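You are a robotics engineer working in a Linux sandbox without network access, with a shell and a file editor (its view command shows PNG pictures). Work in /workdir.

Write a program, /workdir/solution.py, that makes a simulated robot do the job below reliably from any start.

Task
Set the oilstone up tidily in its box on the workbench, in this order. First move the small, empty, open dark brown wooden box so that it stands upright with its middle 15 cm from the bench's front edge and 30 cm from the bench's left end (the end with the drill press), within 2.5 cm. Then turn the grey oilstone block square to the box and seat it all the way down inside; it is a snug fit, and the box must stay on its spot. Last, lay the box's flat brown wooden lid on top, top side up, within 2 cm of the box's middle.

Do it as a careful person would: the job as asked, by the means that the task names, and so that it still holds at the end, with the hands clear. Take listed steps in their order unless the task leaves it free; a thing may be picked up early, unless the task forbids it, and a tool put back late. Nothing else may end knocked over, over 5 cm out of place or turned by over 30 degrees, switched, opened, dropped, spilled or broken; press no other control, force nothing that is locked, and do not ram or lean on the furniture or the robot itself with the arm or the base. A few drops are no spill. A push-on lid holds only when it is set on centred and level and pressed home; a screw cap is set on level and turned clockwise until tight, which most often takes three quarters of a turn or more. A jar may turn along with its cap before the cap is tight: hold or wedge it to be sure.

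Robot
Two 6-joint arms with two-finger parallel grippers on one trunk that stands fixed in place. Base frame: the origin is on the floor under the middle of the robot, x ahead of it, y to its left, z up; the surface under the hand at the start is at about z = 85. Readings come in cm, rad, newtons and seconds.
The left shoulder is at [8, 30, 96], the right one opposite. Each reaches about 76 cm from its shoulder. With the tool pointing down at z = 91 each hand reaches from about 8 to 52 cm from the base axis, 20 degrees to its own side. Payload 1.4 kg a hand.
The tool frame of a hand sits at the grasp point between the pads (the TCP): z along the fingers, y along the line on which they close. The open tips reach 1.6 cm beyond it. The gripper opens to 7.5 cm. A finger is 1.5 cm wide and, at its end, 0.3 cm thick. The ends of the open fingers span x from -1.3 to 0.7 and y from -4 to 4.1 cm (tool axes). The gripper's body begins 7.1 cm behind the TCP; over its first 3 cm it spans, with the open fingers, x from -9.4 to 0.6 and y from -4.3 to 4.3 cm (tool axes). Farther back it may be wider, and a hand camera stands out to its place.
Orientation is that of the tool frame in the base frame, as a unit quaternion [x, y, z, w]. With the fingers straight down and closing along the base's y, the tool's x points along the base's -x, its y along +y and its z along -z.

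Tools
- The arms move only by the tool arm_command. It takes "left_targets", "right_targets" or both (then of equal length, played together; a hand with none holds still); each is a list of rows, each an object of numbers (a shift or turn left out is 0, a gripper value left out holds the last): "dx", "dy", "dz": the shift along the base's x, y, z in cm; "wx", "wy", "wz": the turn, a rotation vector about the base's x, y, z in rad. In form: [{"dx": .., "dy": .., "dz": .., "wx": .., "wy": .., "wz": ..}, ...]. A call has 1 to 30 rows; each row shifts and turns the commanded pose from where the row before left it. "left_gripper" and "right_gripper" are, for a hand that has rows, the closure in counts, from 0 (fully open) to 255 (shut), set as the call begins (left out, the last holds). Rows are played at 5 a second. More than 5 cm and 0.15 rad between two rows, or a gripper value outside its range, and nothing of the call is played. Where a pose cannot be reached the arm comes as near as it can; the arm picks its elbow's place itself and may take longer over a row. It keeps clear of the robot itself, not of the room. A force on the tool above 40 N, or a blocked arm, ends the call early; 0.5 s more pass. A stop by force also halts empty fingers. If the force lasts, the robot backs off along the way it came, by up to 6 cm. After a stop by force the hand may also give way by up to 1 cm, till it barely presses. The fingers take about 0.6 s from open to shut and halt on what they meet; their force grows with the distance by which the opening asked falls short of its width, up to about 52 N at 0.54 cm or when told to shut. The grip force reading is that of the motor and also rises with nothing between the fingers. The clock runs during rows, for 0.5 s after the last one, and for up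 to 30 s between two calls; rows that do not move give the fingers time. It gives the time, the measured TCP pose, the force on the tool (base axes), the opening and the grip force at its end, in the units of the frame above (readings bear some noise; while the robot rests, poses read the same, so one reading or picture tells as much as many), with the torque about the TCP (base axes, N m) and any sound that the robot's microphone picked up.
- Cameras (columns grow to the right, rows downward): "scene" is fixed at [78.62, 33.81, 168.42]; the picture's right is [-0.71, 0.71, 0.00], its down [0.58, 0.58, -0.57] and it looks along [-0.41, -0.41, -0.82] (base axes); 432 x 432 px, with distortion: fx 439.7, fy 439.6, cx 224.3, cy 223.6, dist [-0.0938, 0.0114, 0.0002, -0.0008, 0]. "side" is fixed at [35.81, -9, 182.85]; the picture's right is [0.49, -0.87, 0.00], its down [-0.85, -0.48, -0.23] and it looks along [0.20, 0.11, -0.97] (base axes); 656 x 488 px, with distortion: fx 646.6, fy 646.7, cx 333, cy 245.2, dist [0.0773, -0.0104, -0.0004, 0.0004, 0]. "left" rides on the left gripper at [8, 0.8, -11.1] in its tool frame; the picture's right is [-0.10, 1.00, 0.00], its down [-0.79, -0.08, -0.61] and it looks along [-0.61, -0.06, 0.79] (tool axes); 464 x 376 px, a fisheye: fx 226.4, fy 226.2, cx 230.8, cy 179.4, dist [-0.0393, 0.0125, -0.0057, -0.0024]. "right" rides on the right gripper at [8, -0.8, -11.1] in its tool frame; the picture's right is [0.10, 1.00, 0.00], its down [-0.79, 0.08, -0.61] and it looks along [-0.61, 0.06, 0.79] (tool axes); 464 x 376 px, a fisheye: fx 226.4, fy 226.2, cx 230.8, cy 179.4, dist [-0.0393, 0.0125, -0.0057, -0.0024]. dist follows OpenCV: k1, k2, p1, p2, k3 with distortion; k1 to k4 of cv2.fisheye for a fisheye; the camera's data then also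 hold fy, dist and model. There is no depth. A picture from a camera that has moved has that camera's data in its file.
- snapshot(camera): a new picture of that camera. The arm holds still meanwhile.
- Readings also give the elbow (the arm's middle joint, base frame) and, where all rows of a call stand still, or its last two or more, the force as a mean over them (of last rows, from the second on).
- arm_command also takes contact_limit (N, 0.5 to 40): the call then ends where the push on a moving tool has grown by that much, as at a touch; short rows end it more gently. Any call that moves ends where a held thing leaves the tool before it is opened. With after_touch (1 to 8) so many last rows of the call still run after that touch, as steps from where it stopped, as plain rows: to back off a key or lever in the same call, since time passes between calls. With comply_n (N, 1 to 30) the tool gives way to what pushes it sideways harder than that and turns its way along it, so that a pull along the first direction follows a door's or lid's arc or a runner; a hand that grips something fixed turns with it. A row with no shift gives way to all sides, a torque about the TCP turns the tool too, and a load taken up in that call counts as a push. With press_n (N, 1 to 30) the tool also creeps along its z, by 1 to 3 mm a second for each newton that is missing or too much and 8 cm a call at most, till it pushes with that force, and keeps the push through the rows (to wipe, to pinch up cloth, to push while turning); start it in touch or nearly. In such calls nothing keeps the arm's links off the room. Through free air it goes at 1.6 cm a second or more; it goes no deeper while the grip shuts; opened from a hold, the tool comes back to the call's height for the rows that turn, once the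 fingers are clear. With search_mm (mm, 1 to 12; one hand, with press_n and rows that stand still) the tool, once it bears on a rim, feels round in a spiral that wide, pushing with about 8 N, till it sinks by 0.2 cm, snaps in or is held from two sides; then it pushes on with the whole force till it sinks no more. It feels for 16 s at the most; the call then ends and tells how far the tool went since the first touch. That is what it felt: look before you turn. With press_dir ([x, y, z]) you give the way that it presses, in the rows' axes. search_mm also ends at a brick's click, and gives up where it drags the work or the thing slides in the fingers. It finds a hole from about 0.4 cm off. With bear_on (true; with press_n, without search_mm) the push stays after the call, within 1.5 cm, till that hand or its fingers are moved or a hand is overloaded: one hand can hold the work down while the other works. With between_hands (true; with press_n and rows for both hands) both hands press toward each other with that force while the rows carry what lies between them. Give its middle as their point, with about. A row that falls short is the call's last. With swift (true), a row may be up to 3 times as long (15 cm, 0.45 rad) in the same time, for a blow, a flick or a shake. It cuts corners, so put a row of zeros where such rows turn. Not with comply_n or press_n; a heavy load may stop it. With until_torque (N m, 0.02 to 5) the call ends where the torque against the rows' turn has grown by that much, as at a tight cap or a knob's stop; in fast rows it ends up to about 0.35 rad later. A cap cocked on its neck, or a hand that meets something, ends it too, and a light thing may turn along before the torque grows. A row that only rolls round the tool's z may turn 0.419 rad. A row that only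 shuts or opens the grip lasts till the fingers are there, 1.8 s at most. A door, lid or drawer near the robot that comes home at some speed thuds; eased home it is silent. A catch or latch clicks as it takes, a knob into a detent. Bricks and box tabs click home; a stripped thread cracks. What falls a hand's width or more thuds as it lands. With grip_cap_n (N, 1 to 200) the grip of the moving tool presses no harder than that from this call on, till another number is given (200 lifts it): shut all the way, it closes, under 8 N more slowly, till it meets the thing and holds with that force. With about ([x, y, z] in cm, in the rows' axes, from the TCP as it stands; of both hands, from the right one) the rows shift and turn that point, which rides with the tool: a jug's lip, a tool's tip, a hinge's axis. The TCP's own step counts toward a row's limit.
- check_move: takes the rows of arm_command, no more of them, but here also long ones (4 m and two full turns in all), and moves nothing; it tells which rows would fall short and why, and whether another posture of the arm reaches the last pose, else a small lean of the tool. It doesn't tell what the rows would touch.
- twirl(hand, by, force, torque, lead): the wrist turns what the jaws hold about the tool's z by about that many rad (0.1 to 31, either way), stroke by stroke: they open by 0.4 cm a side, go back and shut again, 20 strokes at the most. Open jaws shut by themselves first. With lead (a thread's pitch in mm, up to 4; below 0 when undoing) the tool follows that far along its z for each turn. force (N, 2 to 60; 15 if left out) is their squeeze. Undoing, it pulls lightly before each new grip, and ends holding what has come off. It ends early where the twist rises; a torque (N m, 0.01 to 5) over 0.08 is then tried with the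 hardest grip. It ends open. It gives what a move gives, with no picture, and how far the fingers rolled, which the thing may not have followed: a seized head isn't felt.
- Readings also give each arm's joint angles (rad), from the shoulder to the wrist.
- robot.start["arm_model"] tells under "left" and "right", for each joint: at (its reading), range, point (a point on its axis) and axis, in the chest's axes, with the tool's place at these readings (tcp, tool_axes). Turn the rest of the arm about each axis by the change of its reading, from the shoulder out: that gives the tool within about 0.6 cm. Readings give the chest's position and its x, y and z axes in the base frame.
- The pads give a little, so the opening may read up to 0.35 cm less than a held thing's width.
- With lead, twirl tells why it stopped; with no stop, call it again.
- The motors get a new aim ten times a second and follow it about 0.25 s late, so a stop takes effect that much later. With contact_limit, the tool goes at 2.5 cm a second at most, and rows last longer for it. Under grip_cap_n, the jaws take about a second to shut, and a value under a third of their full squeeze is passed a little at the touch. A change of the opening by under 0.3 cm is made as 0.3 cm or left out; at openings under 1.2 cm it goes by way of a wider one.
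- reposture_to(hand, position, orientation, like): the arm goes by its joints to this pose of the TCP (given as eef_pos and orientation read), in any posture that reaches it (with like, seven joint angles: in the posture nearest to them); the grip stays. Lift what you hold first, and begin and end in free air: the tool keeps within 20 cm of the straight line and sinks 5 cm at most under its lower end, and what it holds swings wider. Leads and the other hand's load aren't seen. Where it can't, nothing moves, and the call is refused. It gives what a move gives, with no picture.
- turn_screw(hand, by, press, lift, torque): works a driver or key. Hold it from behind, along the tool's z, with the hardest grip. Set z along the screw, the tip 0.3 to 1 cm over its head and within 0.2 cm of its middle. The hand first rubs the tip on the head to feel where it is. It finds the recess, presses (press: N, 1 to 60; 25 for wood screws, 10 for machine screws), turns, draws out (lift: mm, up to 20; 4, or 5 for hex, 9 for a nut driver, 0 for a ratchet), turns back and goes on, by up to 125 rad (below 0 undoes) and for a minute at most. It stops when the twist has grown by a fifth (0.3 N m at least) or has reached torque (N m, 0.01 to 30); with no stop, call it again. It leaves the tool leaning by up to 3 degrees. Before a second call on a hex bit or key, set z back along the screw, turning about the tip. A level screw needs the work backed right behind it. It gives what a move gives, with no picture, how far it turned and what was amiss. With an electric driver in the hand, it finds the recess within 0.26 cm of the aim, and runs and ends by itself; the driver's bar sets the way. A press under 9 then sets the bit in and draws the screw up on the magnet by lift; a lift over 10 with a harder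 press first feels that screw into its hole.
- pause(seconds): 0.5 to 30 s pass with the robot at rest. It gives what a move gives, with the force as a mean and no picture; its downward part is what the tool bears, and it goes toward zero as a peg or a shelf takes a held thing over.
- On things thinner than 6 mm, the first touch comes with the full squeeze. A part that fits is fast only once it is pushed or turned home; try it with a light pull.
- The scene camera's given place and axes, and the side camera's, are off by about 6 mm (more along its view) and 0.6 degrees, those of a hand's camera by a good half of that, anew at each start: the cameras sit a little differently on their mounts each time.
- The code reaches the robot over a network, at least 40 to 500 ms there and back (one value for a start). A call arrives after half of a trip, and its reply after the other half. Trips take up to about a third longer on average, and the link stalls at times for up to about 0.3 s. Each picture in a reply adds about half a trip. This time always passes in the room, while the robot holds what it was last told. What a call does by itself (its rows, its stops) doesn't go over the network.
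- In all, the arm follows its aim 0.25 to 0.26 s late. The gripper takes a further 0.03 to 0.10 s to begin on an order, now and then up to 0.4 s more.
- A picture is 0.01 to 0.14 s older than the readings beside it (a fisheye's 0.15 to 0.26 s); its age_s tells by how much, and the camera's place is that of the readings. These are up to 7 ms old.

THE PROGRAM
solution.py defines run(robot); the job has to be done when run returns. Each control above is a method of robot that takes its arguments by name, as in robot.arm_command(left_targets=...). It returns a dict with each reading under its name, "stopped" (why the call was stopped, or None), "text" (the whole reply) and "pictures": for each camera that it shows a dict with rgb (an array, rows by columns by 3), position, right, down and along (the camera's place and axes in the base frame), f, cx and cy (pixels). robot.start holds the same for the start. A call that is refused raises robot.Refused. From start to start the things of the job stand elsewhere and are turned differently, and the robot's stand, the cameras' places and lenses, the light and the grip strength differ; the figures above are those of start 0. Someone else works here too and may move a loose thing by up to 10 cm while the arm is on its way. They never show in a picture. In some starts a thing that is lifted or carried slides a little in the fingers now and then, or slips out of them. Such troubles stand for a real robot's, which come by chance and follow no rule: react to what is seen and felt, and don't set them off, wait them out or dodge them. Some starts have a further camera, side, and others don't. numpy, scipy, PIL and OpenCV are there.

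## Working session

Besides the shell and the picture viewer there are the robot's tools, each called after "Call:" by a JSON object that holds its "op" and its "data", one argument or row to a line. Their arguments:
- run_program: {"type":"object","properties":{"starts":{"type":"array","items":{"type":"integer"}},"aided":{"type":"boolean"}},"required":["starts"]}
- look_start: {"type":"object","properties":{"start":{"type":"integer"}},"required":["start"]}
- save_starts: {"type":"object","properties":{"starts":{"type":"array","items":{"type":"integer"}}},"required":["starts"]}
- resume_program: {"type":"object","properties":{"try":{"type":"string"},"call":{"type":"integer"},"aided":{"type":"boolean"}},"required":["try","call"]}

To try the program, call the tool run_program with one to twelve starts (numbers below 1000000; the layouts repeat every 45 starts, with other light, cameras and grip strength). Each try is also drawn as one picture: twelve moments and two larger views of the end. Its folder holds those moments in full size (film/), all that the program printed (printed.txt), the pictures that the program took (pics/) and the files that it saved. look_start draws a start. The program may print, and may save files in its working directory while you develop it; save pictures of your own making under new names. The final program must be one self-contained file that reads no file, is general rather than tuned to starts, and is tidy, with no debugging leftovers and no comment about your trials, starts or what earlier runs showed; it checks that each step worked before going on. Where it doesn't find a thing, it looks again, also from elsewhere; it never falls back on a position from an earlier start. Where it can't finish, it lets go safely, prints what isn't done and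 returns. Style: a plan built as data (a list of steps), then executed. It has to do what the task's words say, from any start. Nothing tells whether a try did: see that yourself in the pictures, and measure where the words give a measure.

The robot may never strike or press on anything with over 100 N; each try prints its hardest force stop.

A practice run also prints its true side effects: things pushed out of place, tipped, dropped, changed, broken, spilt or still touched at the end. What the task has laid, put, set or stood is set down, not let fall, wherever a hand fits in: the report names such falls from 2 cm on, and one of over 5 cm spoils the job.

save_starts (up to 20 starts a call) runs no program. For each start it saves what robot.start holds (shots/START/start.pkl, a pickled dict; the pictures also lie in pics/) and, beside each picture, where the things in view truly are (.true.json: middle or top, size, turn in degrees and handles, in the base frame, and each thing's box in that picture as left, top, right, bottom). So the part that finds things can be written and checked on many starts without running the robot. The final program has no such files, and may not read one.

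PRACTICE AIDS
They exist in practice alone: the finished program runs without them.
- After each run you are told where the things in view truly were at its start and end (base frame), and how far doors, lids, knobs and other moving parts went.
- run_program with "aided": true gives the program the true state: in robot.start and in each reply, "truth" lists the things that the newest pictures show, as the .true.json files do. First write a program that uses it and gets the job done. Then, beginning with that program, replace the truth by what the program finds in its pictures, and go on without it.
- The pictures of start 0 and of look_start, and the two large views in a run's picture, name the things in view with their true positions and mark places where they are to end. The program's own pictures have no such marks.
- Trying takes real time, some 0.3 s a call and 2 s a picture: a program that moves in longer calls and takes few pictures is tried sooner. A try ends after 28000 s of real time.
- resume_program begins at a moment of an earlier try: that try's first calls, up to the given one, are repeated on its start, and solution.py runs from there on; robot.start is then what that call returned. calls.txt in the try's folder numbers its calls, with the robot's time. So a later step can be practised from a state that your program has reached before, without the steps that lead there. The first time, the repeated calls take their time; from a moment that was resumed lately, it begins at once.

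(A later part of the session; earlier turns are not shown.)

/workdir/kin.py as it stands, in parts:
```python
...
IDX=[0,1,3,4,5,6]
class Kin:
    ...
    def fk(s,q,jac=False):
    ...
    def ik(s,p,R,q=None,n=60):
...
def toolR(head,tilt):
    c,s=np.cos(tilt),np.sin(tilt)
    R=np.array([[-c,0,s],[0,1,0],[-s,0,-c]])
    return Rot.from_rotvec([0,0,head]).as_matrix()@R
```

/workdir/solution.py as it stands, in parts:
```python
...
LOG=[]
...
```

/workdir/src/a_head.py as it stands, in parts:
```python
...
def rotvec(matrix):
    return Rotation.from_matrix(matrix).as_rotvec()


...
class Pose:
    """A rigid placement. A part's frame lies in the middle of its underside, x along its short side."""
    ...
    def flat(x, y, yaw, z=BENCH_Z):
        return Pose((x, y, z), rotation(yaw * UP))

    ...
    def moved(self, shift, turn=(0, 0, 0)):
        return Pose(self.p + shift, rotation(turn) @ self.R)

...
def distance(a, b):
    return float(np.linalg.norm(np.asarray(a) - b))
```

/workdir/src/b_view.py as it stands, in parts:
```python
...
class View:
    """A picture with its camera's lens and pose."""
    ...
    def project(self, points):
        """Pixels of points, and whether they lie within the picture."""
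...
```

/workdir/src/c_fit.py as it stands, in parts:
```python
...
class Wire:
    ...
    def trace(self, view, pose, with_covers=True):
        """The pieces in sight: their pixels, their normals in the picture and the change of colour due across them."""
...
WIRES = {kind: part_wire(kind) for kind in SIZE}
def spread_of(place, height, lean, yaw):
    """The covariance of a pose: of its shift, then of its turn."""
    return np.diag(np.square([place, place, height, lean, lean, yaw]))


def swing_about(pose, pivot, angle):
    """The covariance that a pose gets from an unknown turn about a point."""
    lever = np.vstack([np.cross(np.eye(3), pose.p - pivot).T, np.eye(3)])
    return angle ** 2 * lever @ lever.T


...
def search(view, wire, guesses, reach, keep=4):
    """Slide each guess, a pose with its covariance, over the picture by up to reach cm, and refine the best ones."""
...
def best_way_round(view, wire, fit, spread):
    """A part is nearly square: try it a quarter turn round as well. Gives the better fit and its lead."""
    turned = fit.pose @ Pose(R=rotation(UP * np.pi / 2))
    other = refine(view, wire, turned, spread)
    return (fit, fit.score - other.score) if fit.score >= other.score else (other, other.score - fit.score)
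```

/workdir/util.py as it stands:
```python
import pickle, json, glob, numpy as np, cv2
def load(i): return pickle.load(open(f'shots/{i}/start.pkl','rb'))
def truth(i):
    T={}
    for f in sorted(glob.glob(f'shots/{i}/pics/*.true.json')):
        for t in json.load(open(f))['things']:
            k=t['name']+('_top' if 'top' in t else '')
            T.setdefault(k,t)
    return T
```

View /workdir/v/a.png

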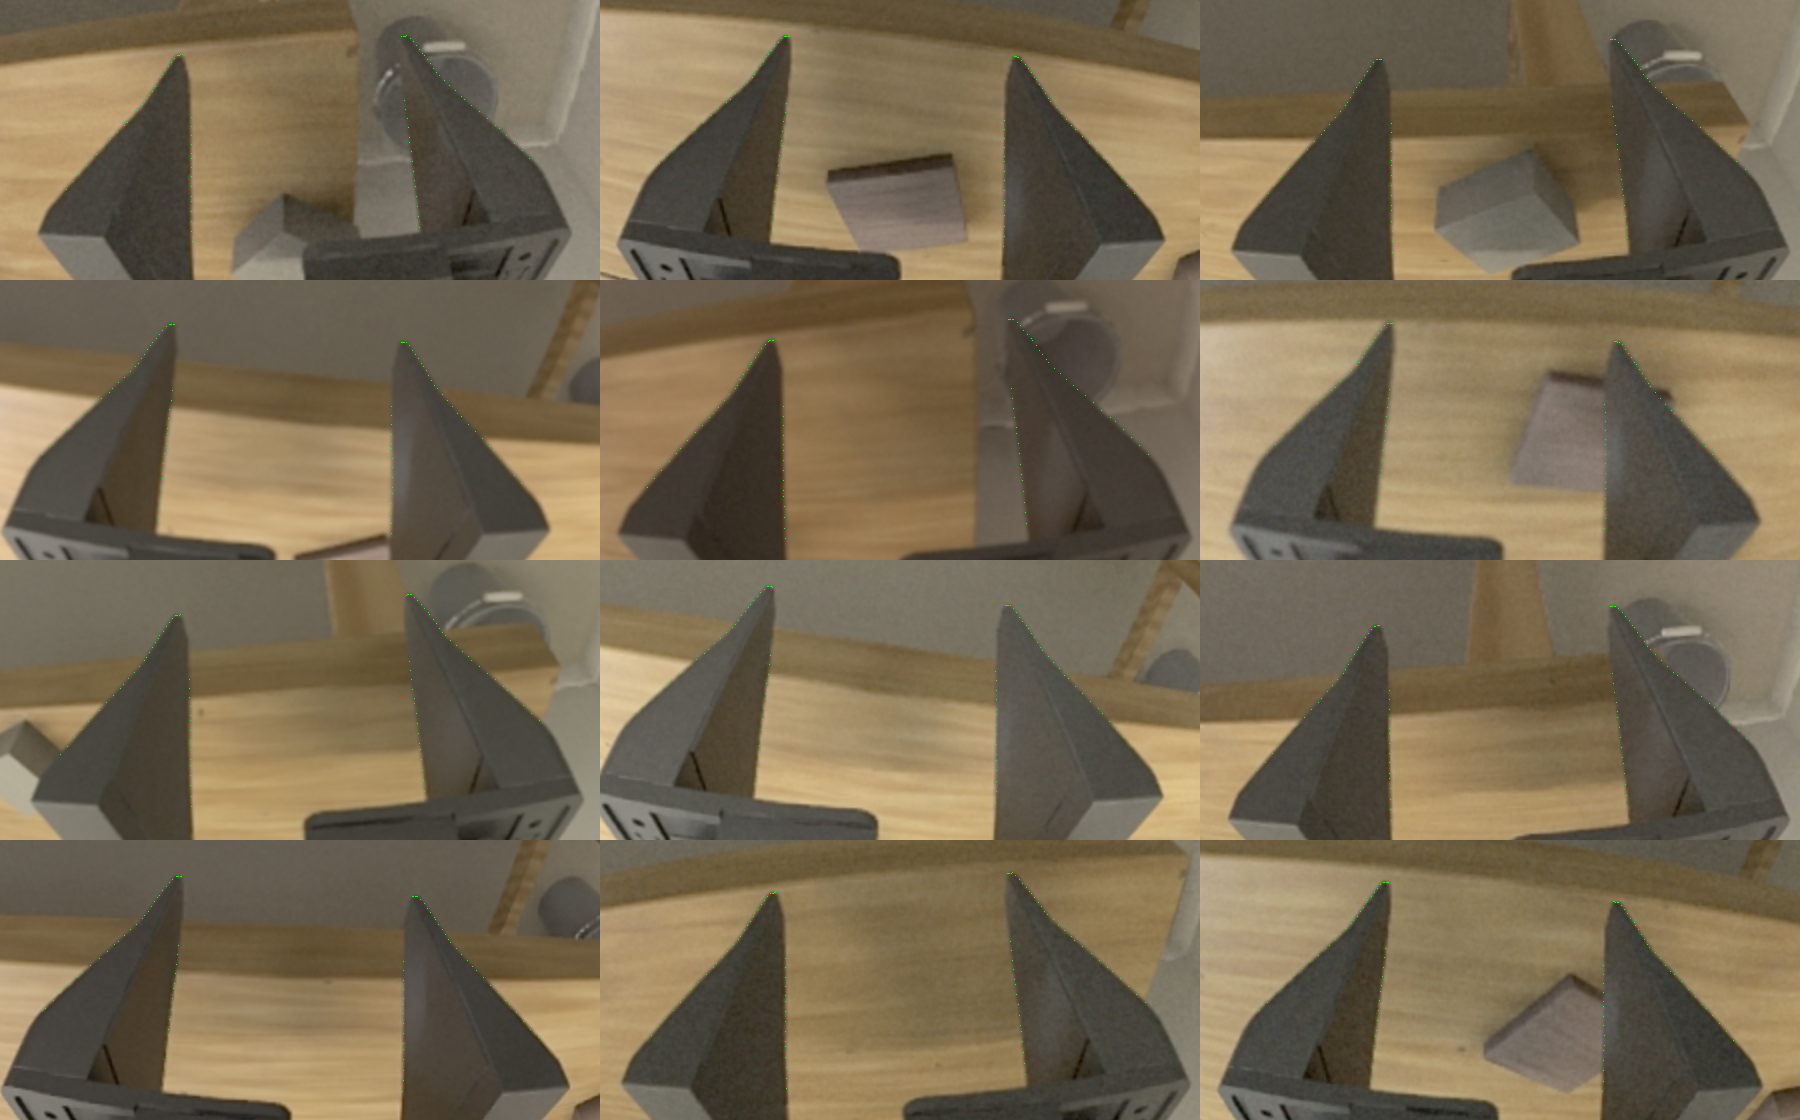

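```bash
cd /workdir
cat > dbg.py <<'E'
import cv2, numpy as np
def overlay(v,items,centre=None,size=(170,130),zoom=3,text=''):
    im=v.rgb[:,:,::-1]; im=(255*(im/255)**.65).astype(np.uint8)
    trs=[(w.trace(v,p),c) for w,p,c in items]
    if centre is None: centre=v.project(items[0][1].p+[0,0,1.3])[0]
    x0,y0=int(centre[0]-size[0]/2),int(centre[1]-size[1]/2)
    M=np.array([[zoom,0,(-x0+.5)*zoom-.5],[0,zoom,(-y0+.5)*zoom-.5]],float)
    im=cv2.warpAffine(im,M,(size[0]*zoom,size[1]*zoom),flags=cv2.INTER_CUBIC)
    for tr,c in trs:
        for p in tr.pixels[:,::2].reshape(-1,2):
            q=M@np.r_[p,1]; cv2.circle(im,(int(round(q[0])),int(round(q[1]))),1 if zoom>2 else 0,c,-1)
    cv2.putText(im,text,(3,14),0,.45,(0,255,255),1)
    return im
def sheet(ims,name,cols=3):
    ims=list(ims)+[np.zeros_like(ims[0])]*(-len(ims)%cols)
    cv2.imwrite(name,np.vstack([np.hstack(ims[r:r+cols]) for r in range(0,len(ims),cols)]))
E
cat > t5.py <<'E'
from util import *; from dbg import *
import sys,time
exec(''.join(open(f).read() for f in sorted(glob.glob('src/[a-d]_*.py'))))
np.set_printoptions(precision=2,suppress=True,linewidth=200)
L=pickle.load(open('runs/003_start0/log.pkl','rb')); T=truth(0); ims=[]
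for tag,r in L:
    if 'left_eef_pos' in r: tcp=np.array(r['left_eef_pos'])
    if 'left' in r['pictures']:
        v=View(r['pictures']['left']); kind='box' if tag[0]=='h' else 'stone'; t=T['oilstone box' if kind=='box' else 'oilstone']
        p0=Pose.flat(t['centre'][0]+1,t['centre'][1]-1,t['yaw']*DEG)
        t0=time.time(); ray=(p0.p-v.pose.p)/distance(p0.p,v.pose.p)
        G=[]
        for dy,dr in product(np.arange(-8,9,4)*DEG,np.arange(-3,3.1,1)):
            p=p0.moved(ray*dr,UP*dy); G.append((p,spread_of(2,1.5,.01*DEG,8*DEG)+swing_about(p,tcp,4*DEG)))
        f=search(v,WIRES[kind],G,4.5); f,lead=best_way_round(v,WIRES[kind],f,G[0][1])
        print(tag,round(time.time()-t0,2),f.pose.p-Pose.flat(*t['centre'][:2],0).p,rotvec(f.pose.R@p0.R.T)/DEG,round(f.score,2),round(lead,2),np.sqrt(np.diag(f.spread))*[1,1,1,57,57,57])
        ims.append(overlay(v,[(WIRES[kind],f.pose,(0,255,0))],zoom=4,size=(140,110),text=tag))
sheet(ims,'v/a.png')
E
OMP_NUM_THREADS=1 python3 t5.py
```

```text
h97 0.19 [ 0.64 -1.91  1.19] [-2.38 -3.96 -2.15] 0.72 0.11 [0.03 0.05 0.03 0.28 0.38 0.34]
h92 0.19 [ 0.61 -1.76  0.91] [-1.73 -3.44 -2.1 ] 0.62 0.1 [0.02 0.03 0.02 0.21 0.26 0.26]
h92b 0.18 [ 0.55 -1.79  0.9 ] [-2.88 -2.86 -2.06] 0.65 0.09 [0.02 0.03 0.01 0.21 0.25 0.25]
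s97 0.13 [ 1.31 -0.62  0.17] [-1.26 -3.14 -2.36] 0.81 0.19 [0.03 0.03 0.05 0.44 0.44 0.29]
s92 0.13 [ 1.06 -0.3  -0.02] [-0.75 -3.02 -2.41] 0.8 0.2 [0.03 0.03 0.03 0.55 0.54 0.44]
shut 0.25 [ 1.05 -0.3  -0.03] [-0.55 -3.34 -2.04] 0.8 0.22 [0.03 0.03 0.03 0.55 0.52 0.43]
```

View /workdir/v/a.png

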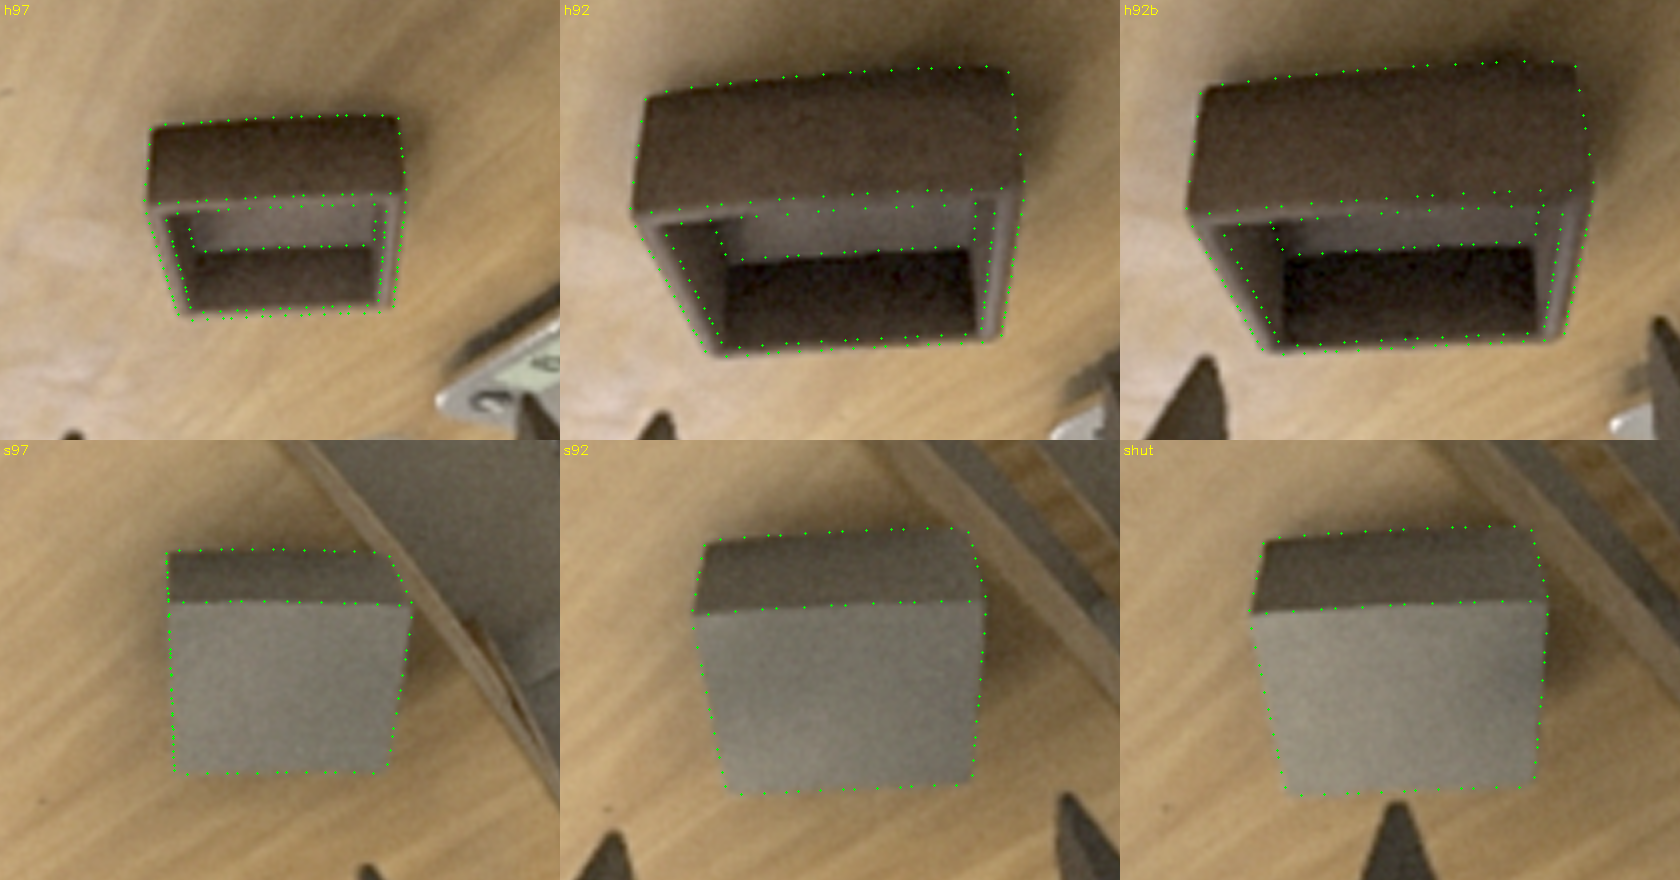

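```bash
cd /workdir; cat kin.py > solution.py; cat >> solution.py <<'E'
import pickle
def run(robot):
    h='left'; k=Kin(robot.start['arm_model'][h],np.array(robot.start['chest position'])); LOG=[]
    cmd=[np.array([39.8,30.,88.5]),toolR(0,0)]
    cmd=[np.array(robot.start[h+'_eef_pos']),Rot.from_quat(robot.start[h+'_orientation']).as_matrix()]
    def go(p,R,tag,extra=0):
        p=np.array(p,float); d=p-cmd[0]; w=Rot.from_matrix(R@cmd[1].T).as_rotvec()
        n=int(max(1,np.ceil(np.linalg.norm(d)/3),np.ceil(np.linalg.norm(w)/0.12)))
        row=dict(zip(('dx','dy','dz','wx','wy','wz'),map(float,np.r_[d,w]/n)))
        r=robot.arm_command(left_targets=[row]*n+[{'dx':0.}]*extra); cmd[:]=p,R
        LOG.append((tag,k.ik(p,R,n=300)[0],r)); return r
    go([40,30,96],toolR(0,0),'up')
    R=toolR(np.radians(-35),np.radians(35)); p=np.array([55,3,94.])
    go(p,R,'hover'); go(p,R,'zero'); go(p,R,'zero')
    q=k.ik(p,R)[0]
    for j in range(6):
        for s in [1]*4+[0]+[-1]*8+[0]+[1]*4:
            q[j]+=s*0.008
            go(*k.fk(q),f'j{j}{s:+d}')
    pickle.dump(LOG,open('log.pkl','wb'))
E
cat > t6.py <<'E'
from util import *; from kin import *
import sys
np.set_printoptions(precision=0,suppress=True,linewidth=220)
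for d in sys.argv[1:]:
    L=pickle.load(open(d+'/log.pkl','rb')); print(d)
    for tag,qc,r in L[:4]: print(tag,(np.array(r['left_joint angles'])[IDX]-qc)*1000)
    for j in range(6):
        S=[l for l in L if l[0].startswith(f'j{j}')]; q0=S[0][1][j]
        print(j,'cmd ',' '.join(f'{(l[1][j]-q0)*1000:4.0f}' for l in S))
        print(j,'meas',' '.join(f'{(l[2]["left_joint angles"][IDX[j]]-q0)*1000:4.0f}' for l in S),' ranges',np.ptp([np.array(l[2]['left_joint angles'])[IDX] for l in S],axis=0)*1000)
E
```

```text
(no output)
```

Call:
{"op": "run_program", "data": {
  "starts": [1,2,3]
}}

```text
start 1: the program ran to its end; ended at 91 s after 112 calls; force stops 0; side effects: none; picture: runs/004_start1/film.png
truly, at the start (base frame, cm): oilstone box middle [68.1, -9.7, 86.3], turned -47.0 degrees; workbench left end top [58.0, 21.0, 85.0], turned -90.0 degrees; oilstone middle [49.0, 30.7, 86.3], turned -150.0 degrees; oilstone box top [68.1, -9.7, 85.5], turned -47.0 degrees; oilstone box lid middle [57.1, -24.4, 85.5], turned -58.0 degrees; needle file middle [71.7, -36.5, 85.1], turned -86.0 degrees; lid blank middle [73.0, -26.0, 85.5], turned -90.0 degrees; lid blank middle [74.5, -21.5, 85.5], turned -90.0 degrees; raw lid casting middle [73.0, -16.5, 85.7], turned -90.0 degrees; safety goggles middle [80.0, 30.0, 88.7], turned -75.0 degrees; silicone lid mould middle [78.0, -35.0, 86.6], turned -90.0 degrees; raw lid casting middle [74.5, -12.5, 85.7], turned -90.0 degrees; stirring stick middle [80.0, -16.5, 85.1], turned -82.0 degrees; red marking pen middle [78.7, -47.4, 85.3], turned 136.0 degrees; mixing cup middle [76.0, -7.5, 87.4], turned -90.0 degrees; kitchen scale tare button middle [74.5, 2.5, 86.9], slid to -0.0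 (shut 0.0, open 0.2)
truly, at the end (base frame, cm): oilstone box middle [68.1, -9.7, 86.3], turned -47.0 degrees; workbench left end top [58.0, 21.0, 85.0], turned -90.0 degrees; oilstone middle [49.0, 30.7, 86.3], turned -150.0 degrees; oilstone box top [68.1, -9.7, 85.5], turned -47.0 degrees; oilstone box lid middle [57.1, -24.4, 85.5], turned -58.0 degrees; kitchen scale tare button middle [74.5, 2.5, 86.9], slid to -0.0 (shut 0.0, open 0.2); mixing cup middle [76.0, -7.5, 87.4], turned -90.0 degrees; raw lid casting middle [74.5, -12.5, 85.7], turned -90.0 degrees; kitchen scale middle [81.5, 7.0, 85.9], turned -90.0 degrees; raw lid casting middle [73.0, -16.5, 85.7], turned -90.0 degrees; lid blank middle [74.5, -21.5, 85.5], turned -90.0 degrees; needle file middle [71.7, -36.5, 85.1], turned -86.0 degrees; stirring stick middle [80.0, -16.5, 85.1], turned -82.0 degrees; lid blank middle [73.0, -26.0, 85.5], turned -90.0 degrees; safety goggles middle [80.0, 30.0, 88.7], turned -75.0 degrees; mixing cup middle [87.5, -10.0, 87.4], turned -90.0 degrees
truly, parts that move: kitchen scale tare button slides from 0 (shut) to 2 (open) mm: -0 at the start, -0 to -0 on the way, -0 at the end

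start 2: the program ran to its end; ended at 127 s after 112 calls; force stops 0; side effects: none; picture: runs/004_start2/film.png
truly, at the start (base frame, cm): oilstone box middle [61.2, -15.7, 86.3], turned -118.0 degrees; workbench left end top [53.0, 11.0, 85.0], turned -90.0 degrees; oilstone middle [52.1, 18.2, 86.3], turned 125.0 degrees; oilstone box top [61.2, -15.7, 85.5], turned -118.0 degrees; oilstone box lid middle [45.7, -25.8, 85.5], turned -100.0 degrees; raw lid casting middle [68.0, -26.5, 85.7], turned -90.0 degrees; lid blank middle [68.0, -36.0, 85.5], turned -90.0 degrees; lid blank middle [69.5, -31.5, 85.5], turned -90.0 degrees; raw lid casting middle [69.5, -22.5, 85.7], turned -90.0 degrees; needle file middle [66.7, -46.5, 85.1], turned -86.0 degrees; mixing cup middle [71.0, -17.5, 87.4], turned -90.0 degrees; safety goggles middle [75.0, 20.0, 88.7], turned -75.0 degrees; stirring stick middle [75.0, -26.5, 85.1], turned -82.0 degrees; silicone lid mould middle [73.0, -45.0, 86.6], turned -90.0 degrees; kitchen scale tare button middle [69.5, -7.5, 86.9], slid to -0.0 (shut 0.0, open 0.2); part-a resin bottle middle [81.5, -35.0, 90.6], turned -80.0 degrees
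truly, at the end (base frame, cm): oilstone box middle [61.2, -15.7, 86.3], turned -118.0 degrees; workbench left end top [53.0, 11.0, 85.0], turned -90.0 degrees; oilstone middle [52.1, 18.2, 86.3], turned 125.0 degrees; oilstone box top [61.2, -15.7, 85.5], turned -118.0 degrees; oilstone box lid middle [45.7, -25.8, 85.5], turned -100.0 degrees; kitchen scale tare button middle [69.5, -7.5, 86.9], slid to -0.0 (shut 0.0, open 0.2); safety goggles middle [75.0, 20.0, 88.7], turned -75.0 degrees; kitchen scale middle [76.5, -3.0, 85.9], turned -90.0 degrees; mixing cup middle [71.0, -17.5, 87.4], turned -90.0 degrees; raw lid casting middle [68.0, -26.5, 85.7], turned -90.0 degrees; lid blank middle [68.0, -36.0, 85.5], turned -90.0 degrees; lid blank middle [69.5, -31.5, 85.5], turned -90.0 degrees; raw lid casting middle [69.5, -22.5, 85.7], turned -90.0 degrees; needle file middle [66.7, -46.5, 85.1], turned -86.0 degrees; stirring stick middle [75.0, -26.5, 85.1], turned -82.0 degrees; silicone lid mould middle [73.0, -45.0, 86.6], turned -90.0 degrees
truly, parts that move: kitchen scale tare button slides from 0 (shut) to 2 (open) mm: -0 at the start, -0 to -0 on the way, -0 at the end

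start 3: the program ran to its end; ended at 96 s after 112 calls; force stops 0; side effects: none; picture: runs/004_start3/film.png
truly, at the start (base frame, cm): oilstone box middle [61.1, -7.4, 86.3], turned 51.0 degrees; workbench left end top [58.0, 21.0, 85.0], turned -90.0 degrees; oilstone middle [48.8, 13.3, 86.3], turned 22.0 degrees; oilstone box top [61.1, -7.4, 85.5], turned 51.0 degrees; oilstone box lid middle [60.5, -30.4, 85.5], turned 111.0 degrees; needle file middle [71.7, -36.5, 85.1], turned -86.0 degrees; lid blank middle [73.0, -26.0, 85.5], turned -90.0 degrees; lid blank middle [74.5, -21.5, 85.5], turned -90.0 degrees; raw lid casting middle [73.0, -16.5, 85.7], turned -90.0 degrees; safety goggles middle [80.0, 30.0, 88.7], turned -75.0 degrees; silicone lid mould middle [78.0, -35.0, 86.6], turned -90.0 degrees; raw lid casting middle [74.5, -12.5, 85.7], turned -90.0 degrees; stirring stick middle [80.0, -16.5, 85.1], turned -82.0 degrees; mixing cup middle [76.0, -7.5, 87.4], turned -90.0 degrees; red marking pen middle [78.7, -47.4, 85.3], turned 136.0 degrees; kitchen scale tare button middle [74.5, 2.5, 86.9], slid to -0.0 (shut 0.0, open 0.2)
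truly, at the end (base frame, cm): oilstone box middle [61.1, -7.4, 86.3], turned 51.0 degrees; workbench left end top [58.0, 21.0, 85.0], turned -90.0 degrees; oilstone middle [48.8, 13.3, 86.3], turned 22.0 degrees; oilstone box top [61.1, -7.4, 85.5], turned 51.0 degrees; oilstone box lid middle [60.5, -30.4, 85.5], turned 111.0 degrees; kitchen scale tare button middle [74.5, 2.5, 86.9], slid to -0.0 (shut 0.0, open 0.2); mixing cup middle [76.0, -7.5, 87.4], turned -90.0 degrees; raw lid casting middle [74.5, -12.5, 85.7], turned -90.0 degrees; kitchen scale middle [81.5, 7.0, 85.9], turned -90.0 degrees; raw lid casting middle [73.0, -16.5, 85.7], turned -90.0 degrees; lid blank middle [74.5, -21.5, 85.5], turned -90.0 degrees; needle file middle [71.7, -36.5, 85.1], turned -86.0 degrees; stirring stick middle [80.0, -16.5, 85.1], turned -82.0 degrees; lid blank middle [73.0, -26.0, 85.5], turned -90.0 degrees; safety goggles middle [80.0, 30.0, 88.7], turned -75.0 degrees; mixing cup middle [87.5, -10.0, 87.4], turned -90.0 degrees
truly, parts that move: kitchen scale tare button slides from 0 (shut) to 2 (open) mm: -0 at the start, -0 to -0 on the way, -0 at the end
```

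```bash
cd /workdir; ls runs; python3 t6.py $(ls -d runs/* | tail -3)
```

```text
003_start0
004_start1
004_start2
004_start3
runs/004_start1
up [-5. 11. 11. -3.  5. -3.]
hover [ -6. -15.  19.  -1.   8.   6.]
zero [ -4. -15.  19.  -1.   8.   6.]
zero [ -4. -15.  19.  -1.   8.   6.]
0 cmd     0    8   16   24   24   16    8    0   -8  -16  -24  -32  -40  -40  -32  -24  -16   -8
0 meas   -5    2   12   21   21   16   12    4   -3  -12  -19  -28  -35  -36  -33  -30  -19  -12  ranges [57.  2. 16. 14.  9.  4.]
1 cmd     0    8   16   24   24   16    8    0   -8  -17  -25  -33  -41  -41  -33  -25  -17   -8
1 meas  -16  -15   -9    1    1    5    5    5    1   -4   -8  -20  -29  -29  -29  -29  -27  -27  ranges [ 3. 34. 14. 12.  5.  2.]
2 cmd     0    8   16   24   24   16    8    0   -9  -17  -25  -33  -41  -41  -33  -25  -17   -9
2 meas    3    9   21   24   24   17   10    2   -2   -4  -19  -32  -32  -32  -21  -18  -11    2  ranges [ 3.  8. 56. 14.  5.  2.]
3 cmd     0    8   16   24   24   16    8    0   -7  -15  -23  -31  -39  -39  -31  -23  -15   -7
3 meas  -10   -5    0    9    9   14    9    9    4  -14  -14  -26  -28  -28  -36  -26  -24   -8  ranges [ 1.  3. 14. 50.  1.  2.]
4 cmd     0    8   16   24   24   16    8    0   -8  -16  -24  -32  -40  -40  -32  -24  -16   -8
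4 meas   -0   -0    8   17   17   15    7    8   -0   -7  -13  -25  -30  -30  -28  -21  -18  -11  ranges [ 2.  2.  7.  7. 47.  2.]
5 cmd     0    8   16   24   24   16    8    0   -8  -16  -24  -32  -40  -40  -32  -24  -16   -8
5 meas   -3    3    8   22   22   20   13    6    1   -6  -15  -22  -32  -32  -30  -25  -18  -11  ranges [ 5.  2.  0.  2.  5. 54.]
runs/004_start2
up [ 5. 15.  9. -3.  5. -3.]
hover [ -6. -13.  11.   6.   6.   8.]
zero [ -6. -13.   9.   6.   6.   8.]
zero [ -6. -13.   9.   6.   6.   8.]
0 cmd     0    8   16   24   24   16    8    0   -8  -16  -24  -32  -40  -40  -32  -24  -16   -8
0 meas   -7    2    9   18   19   14   11    4   -5  -14  -21  -30  -38  -38  -33  -30  -21  -12  ranges [57.  1.  9. 11.  5.  5.]
1 cmd     0    8   16   24   24   16    8    0   -8  -16  -24  -32  -40  -40  -32  -24  -16   -8
1 meas  -13  -11   -2   10   10   10   10   10    5    0   -4  -14  -25  -25  -25  -25  -25  -23  ranges [ 5. 35. 21. 19.  7.  0.]
2 cmd     0    8   16   24   24   16    8    0   -8  -16  -25  -33  -41  -41  -33  -25  -16   -8
2 meas    2    9   13   27   27   18    9    2  -12  -24  -29  -31  -47  -47  -35  -24  -22    2  ranges [ 3.  9. 74. 18.  3.  0.]
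3 cmd     0    8   16   24   24   16    8    0   -8  -16  -24  -32  -40  -40  -32  -24  -16   -8
3 meas   -6    6   22   27   27   25   22   11    2   -8  -13  -17  -19  -19  -24  -24  -17   -8  ranges [ 3.  4. 19. 51.  3.  0.]
4 cmd     0    8   16   24   24   16    8    0   -8  -16  -24  -32  -40  -40  -32  -24  -16   -8
4 meas   -2    1   10   21   19   17   10    3   -4  -11  -18  -25  -32  -32  -32  -23  -14  -16  ranges [ 3.  2.  3.  3. 53.  1.]
5 cmd     0    8   16   24   24   16    8    0   -8  -16  -24  -32  -40  -40  -32  -24  -16   -8
5 meas   -2   -0    2   14   14   14   11    5   -2   -5  -21  -21  -33  -33  -31  -31  -21  -15  ranges [ 3.  2. 12. 10.  8. 47.]
runs/004_start3
up [-2. 17.  8. -2.  3. -2.]
hover [ -4. -18.  10.   8.   1.  11.]
zero [ -2. -18.  10.   8.   1.  11.]
zero [ -2. -18.  10.   8.   1.  11.]
0 cmd     0    8   16   24   24   16    8   -0   -8  -16  -24  -32  -40  -40  -32  -24  -16   -8
0 meas   -3    4   12   19   19   16   11    4   -5  -14  -19  -28  -36  -36  -33  -28  -19  -10  ranges [55.  2.  2. 11.  5.  7.]
1 cmd     0    8   17   25   25   17    8    0   -8  -16  -24  -32  -40  -40  -32  -24  -16   -8
1 meas  -18   -6    3   10   10   10   10   10    5    1  -11  -11  -16  -18  -18  -18  -18  -18  ranges [ 2. 28. 13. 14.  2.  2.]
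2 cmd     0    8   16   24   24   16    8    0   -8  -17  -25  -33  -41  -41  -33  -25  -17   -8
2 meas    3    3   17   28   28   26    8    7   -0   -9  -16  -25  -37  -37  -27  -23   -2   -4  ranges [ 3.  5. 65.  8.  2.  2.]
3 cmd     0    8   16   24   24   16    8    0   -8  -16  -24  -32  -40  -40  -32  -24  -16   -8
3 meas   -8   -5   16   16   16   18   16   11   -5  -12  -19  -22  -34  -34  -33  -29  -20  -13  ranges [ 1.  4.  9. 52.  4.  3.]
4 cmd     0    8   16   24   24   16    8    0   -8  -16  -24  -32  -40  -40  -32  -24  -16   -8
4 meas  -11    1    8   15   15   15    7    3   -6  -13  -18  -25  -33  -33  -33  -28  -19  -18  ranges [ 3.  2.  9. 14. 48.  3.]
5 cmd     0    8   16   24   24   16    8    0   -8  -16  -24  -32  -40  -40  -32  -24  -16   -8
5 meas   -1    3    8   13   18   17   11    4   -3   -6  -18  -25  -36  -34  -34  -29  -23  -16  ranges [ 1.  2.  2.  6.  7. 54.]
```

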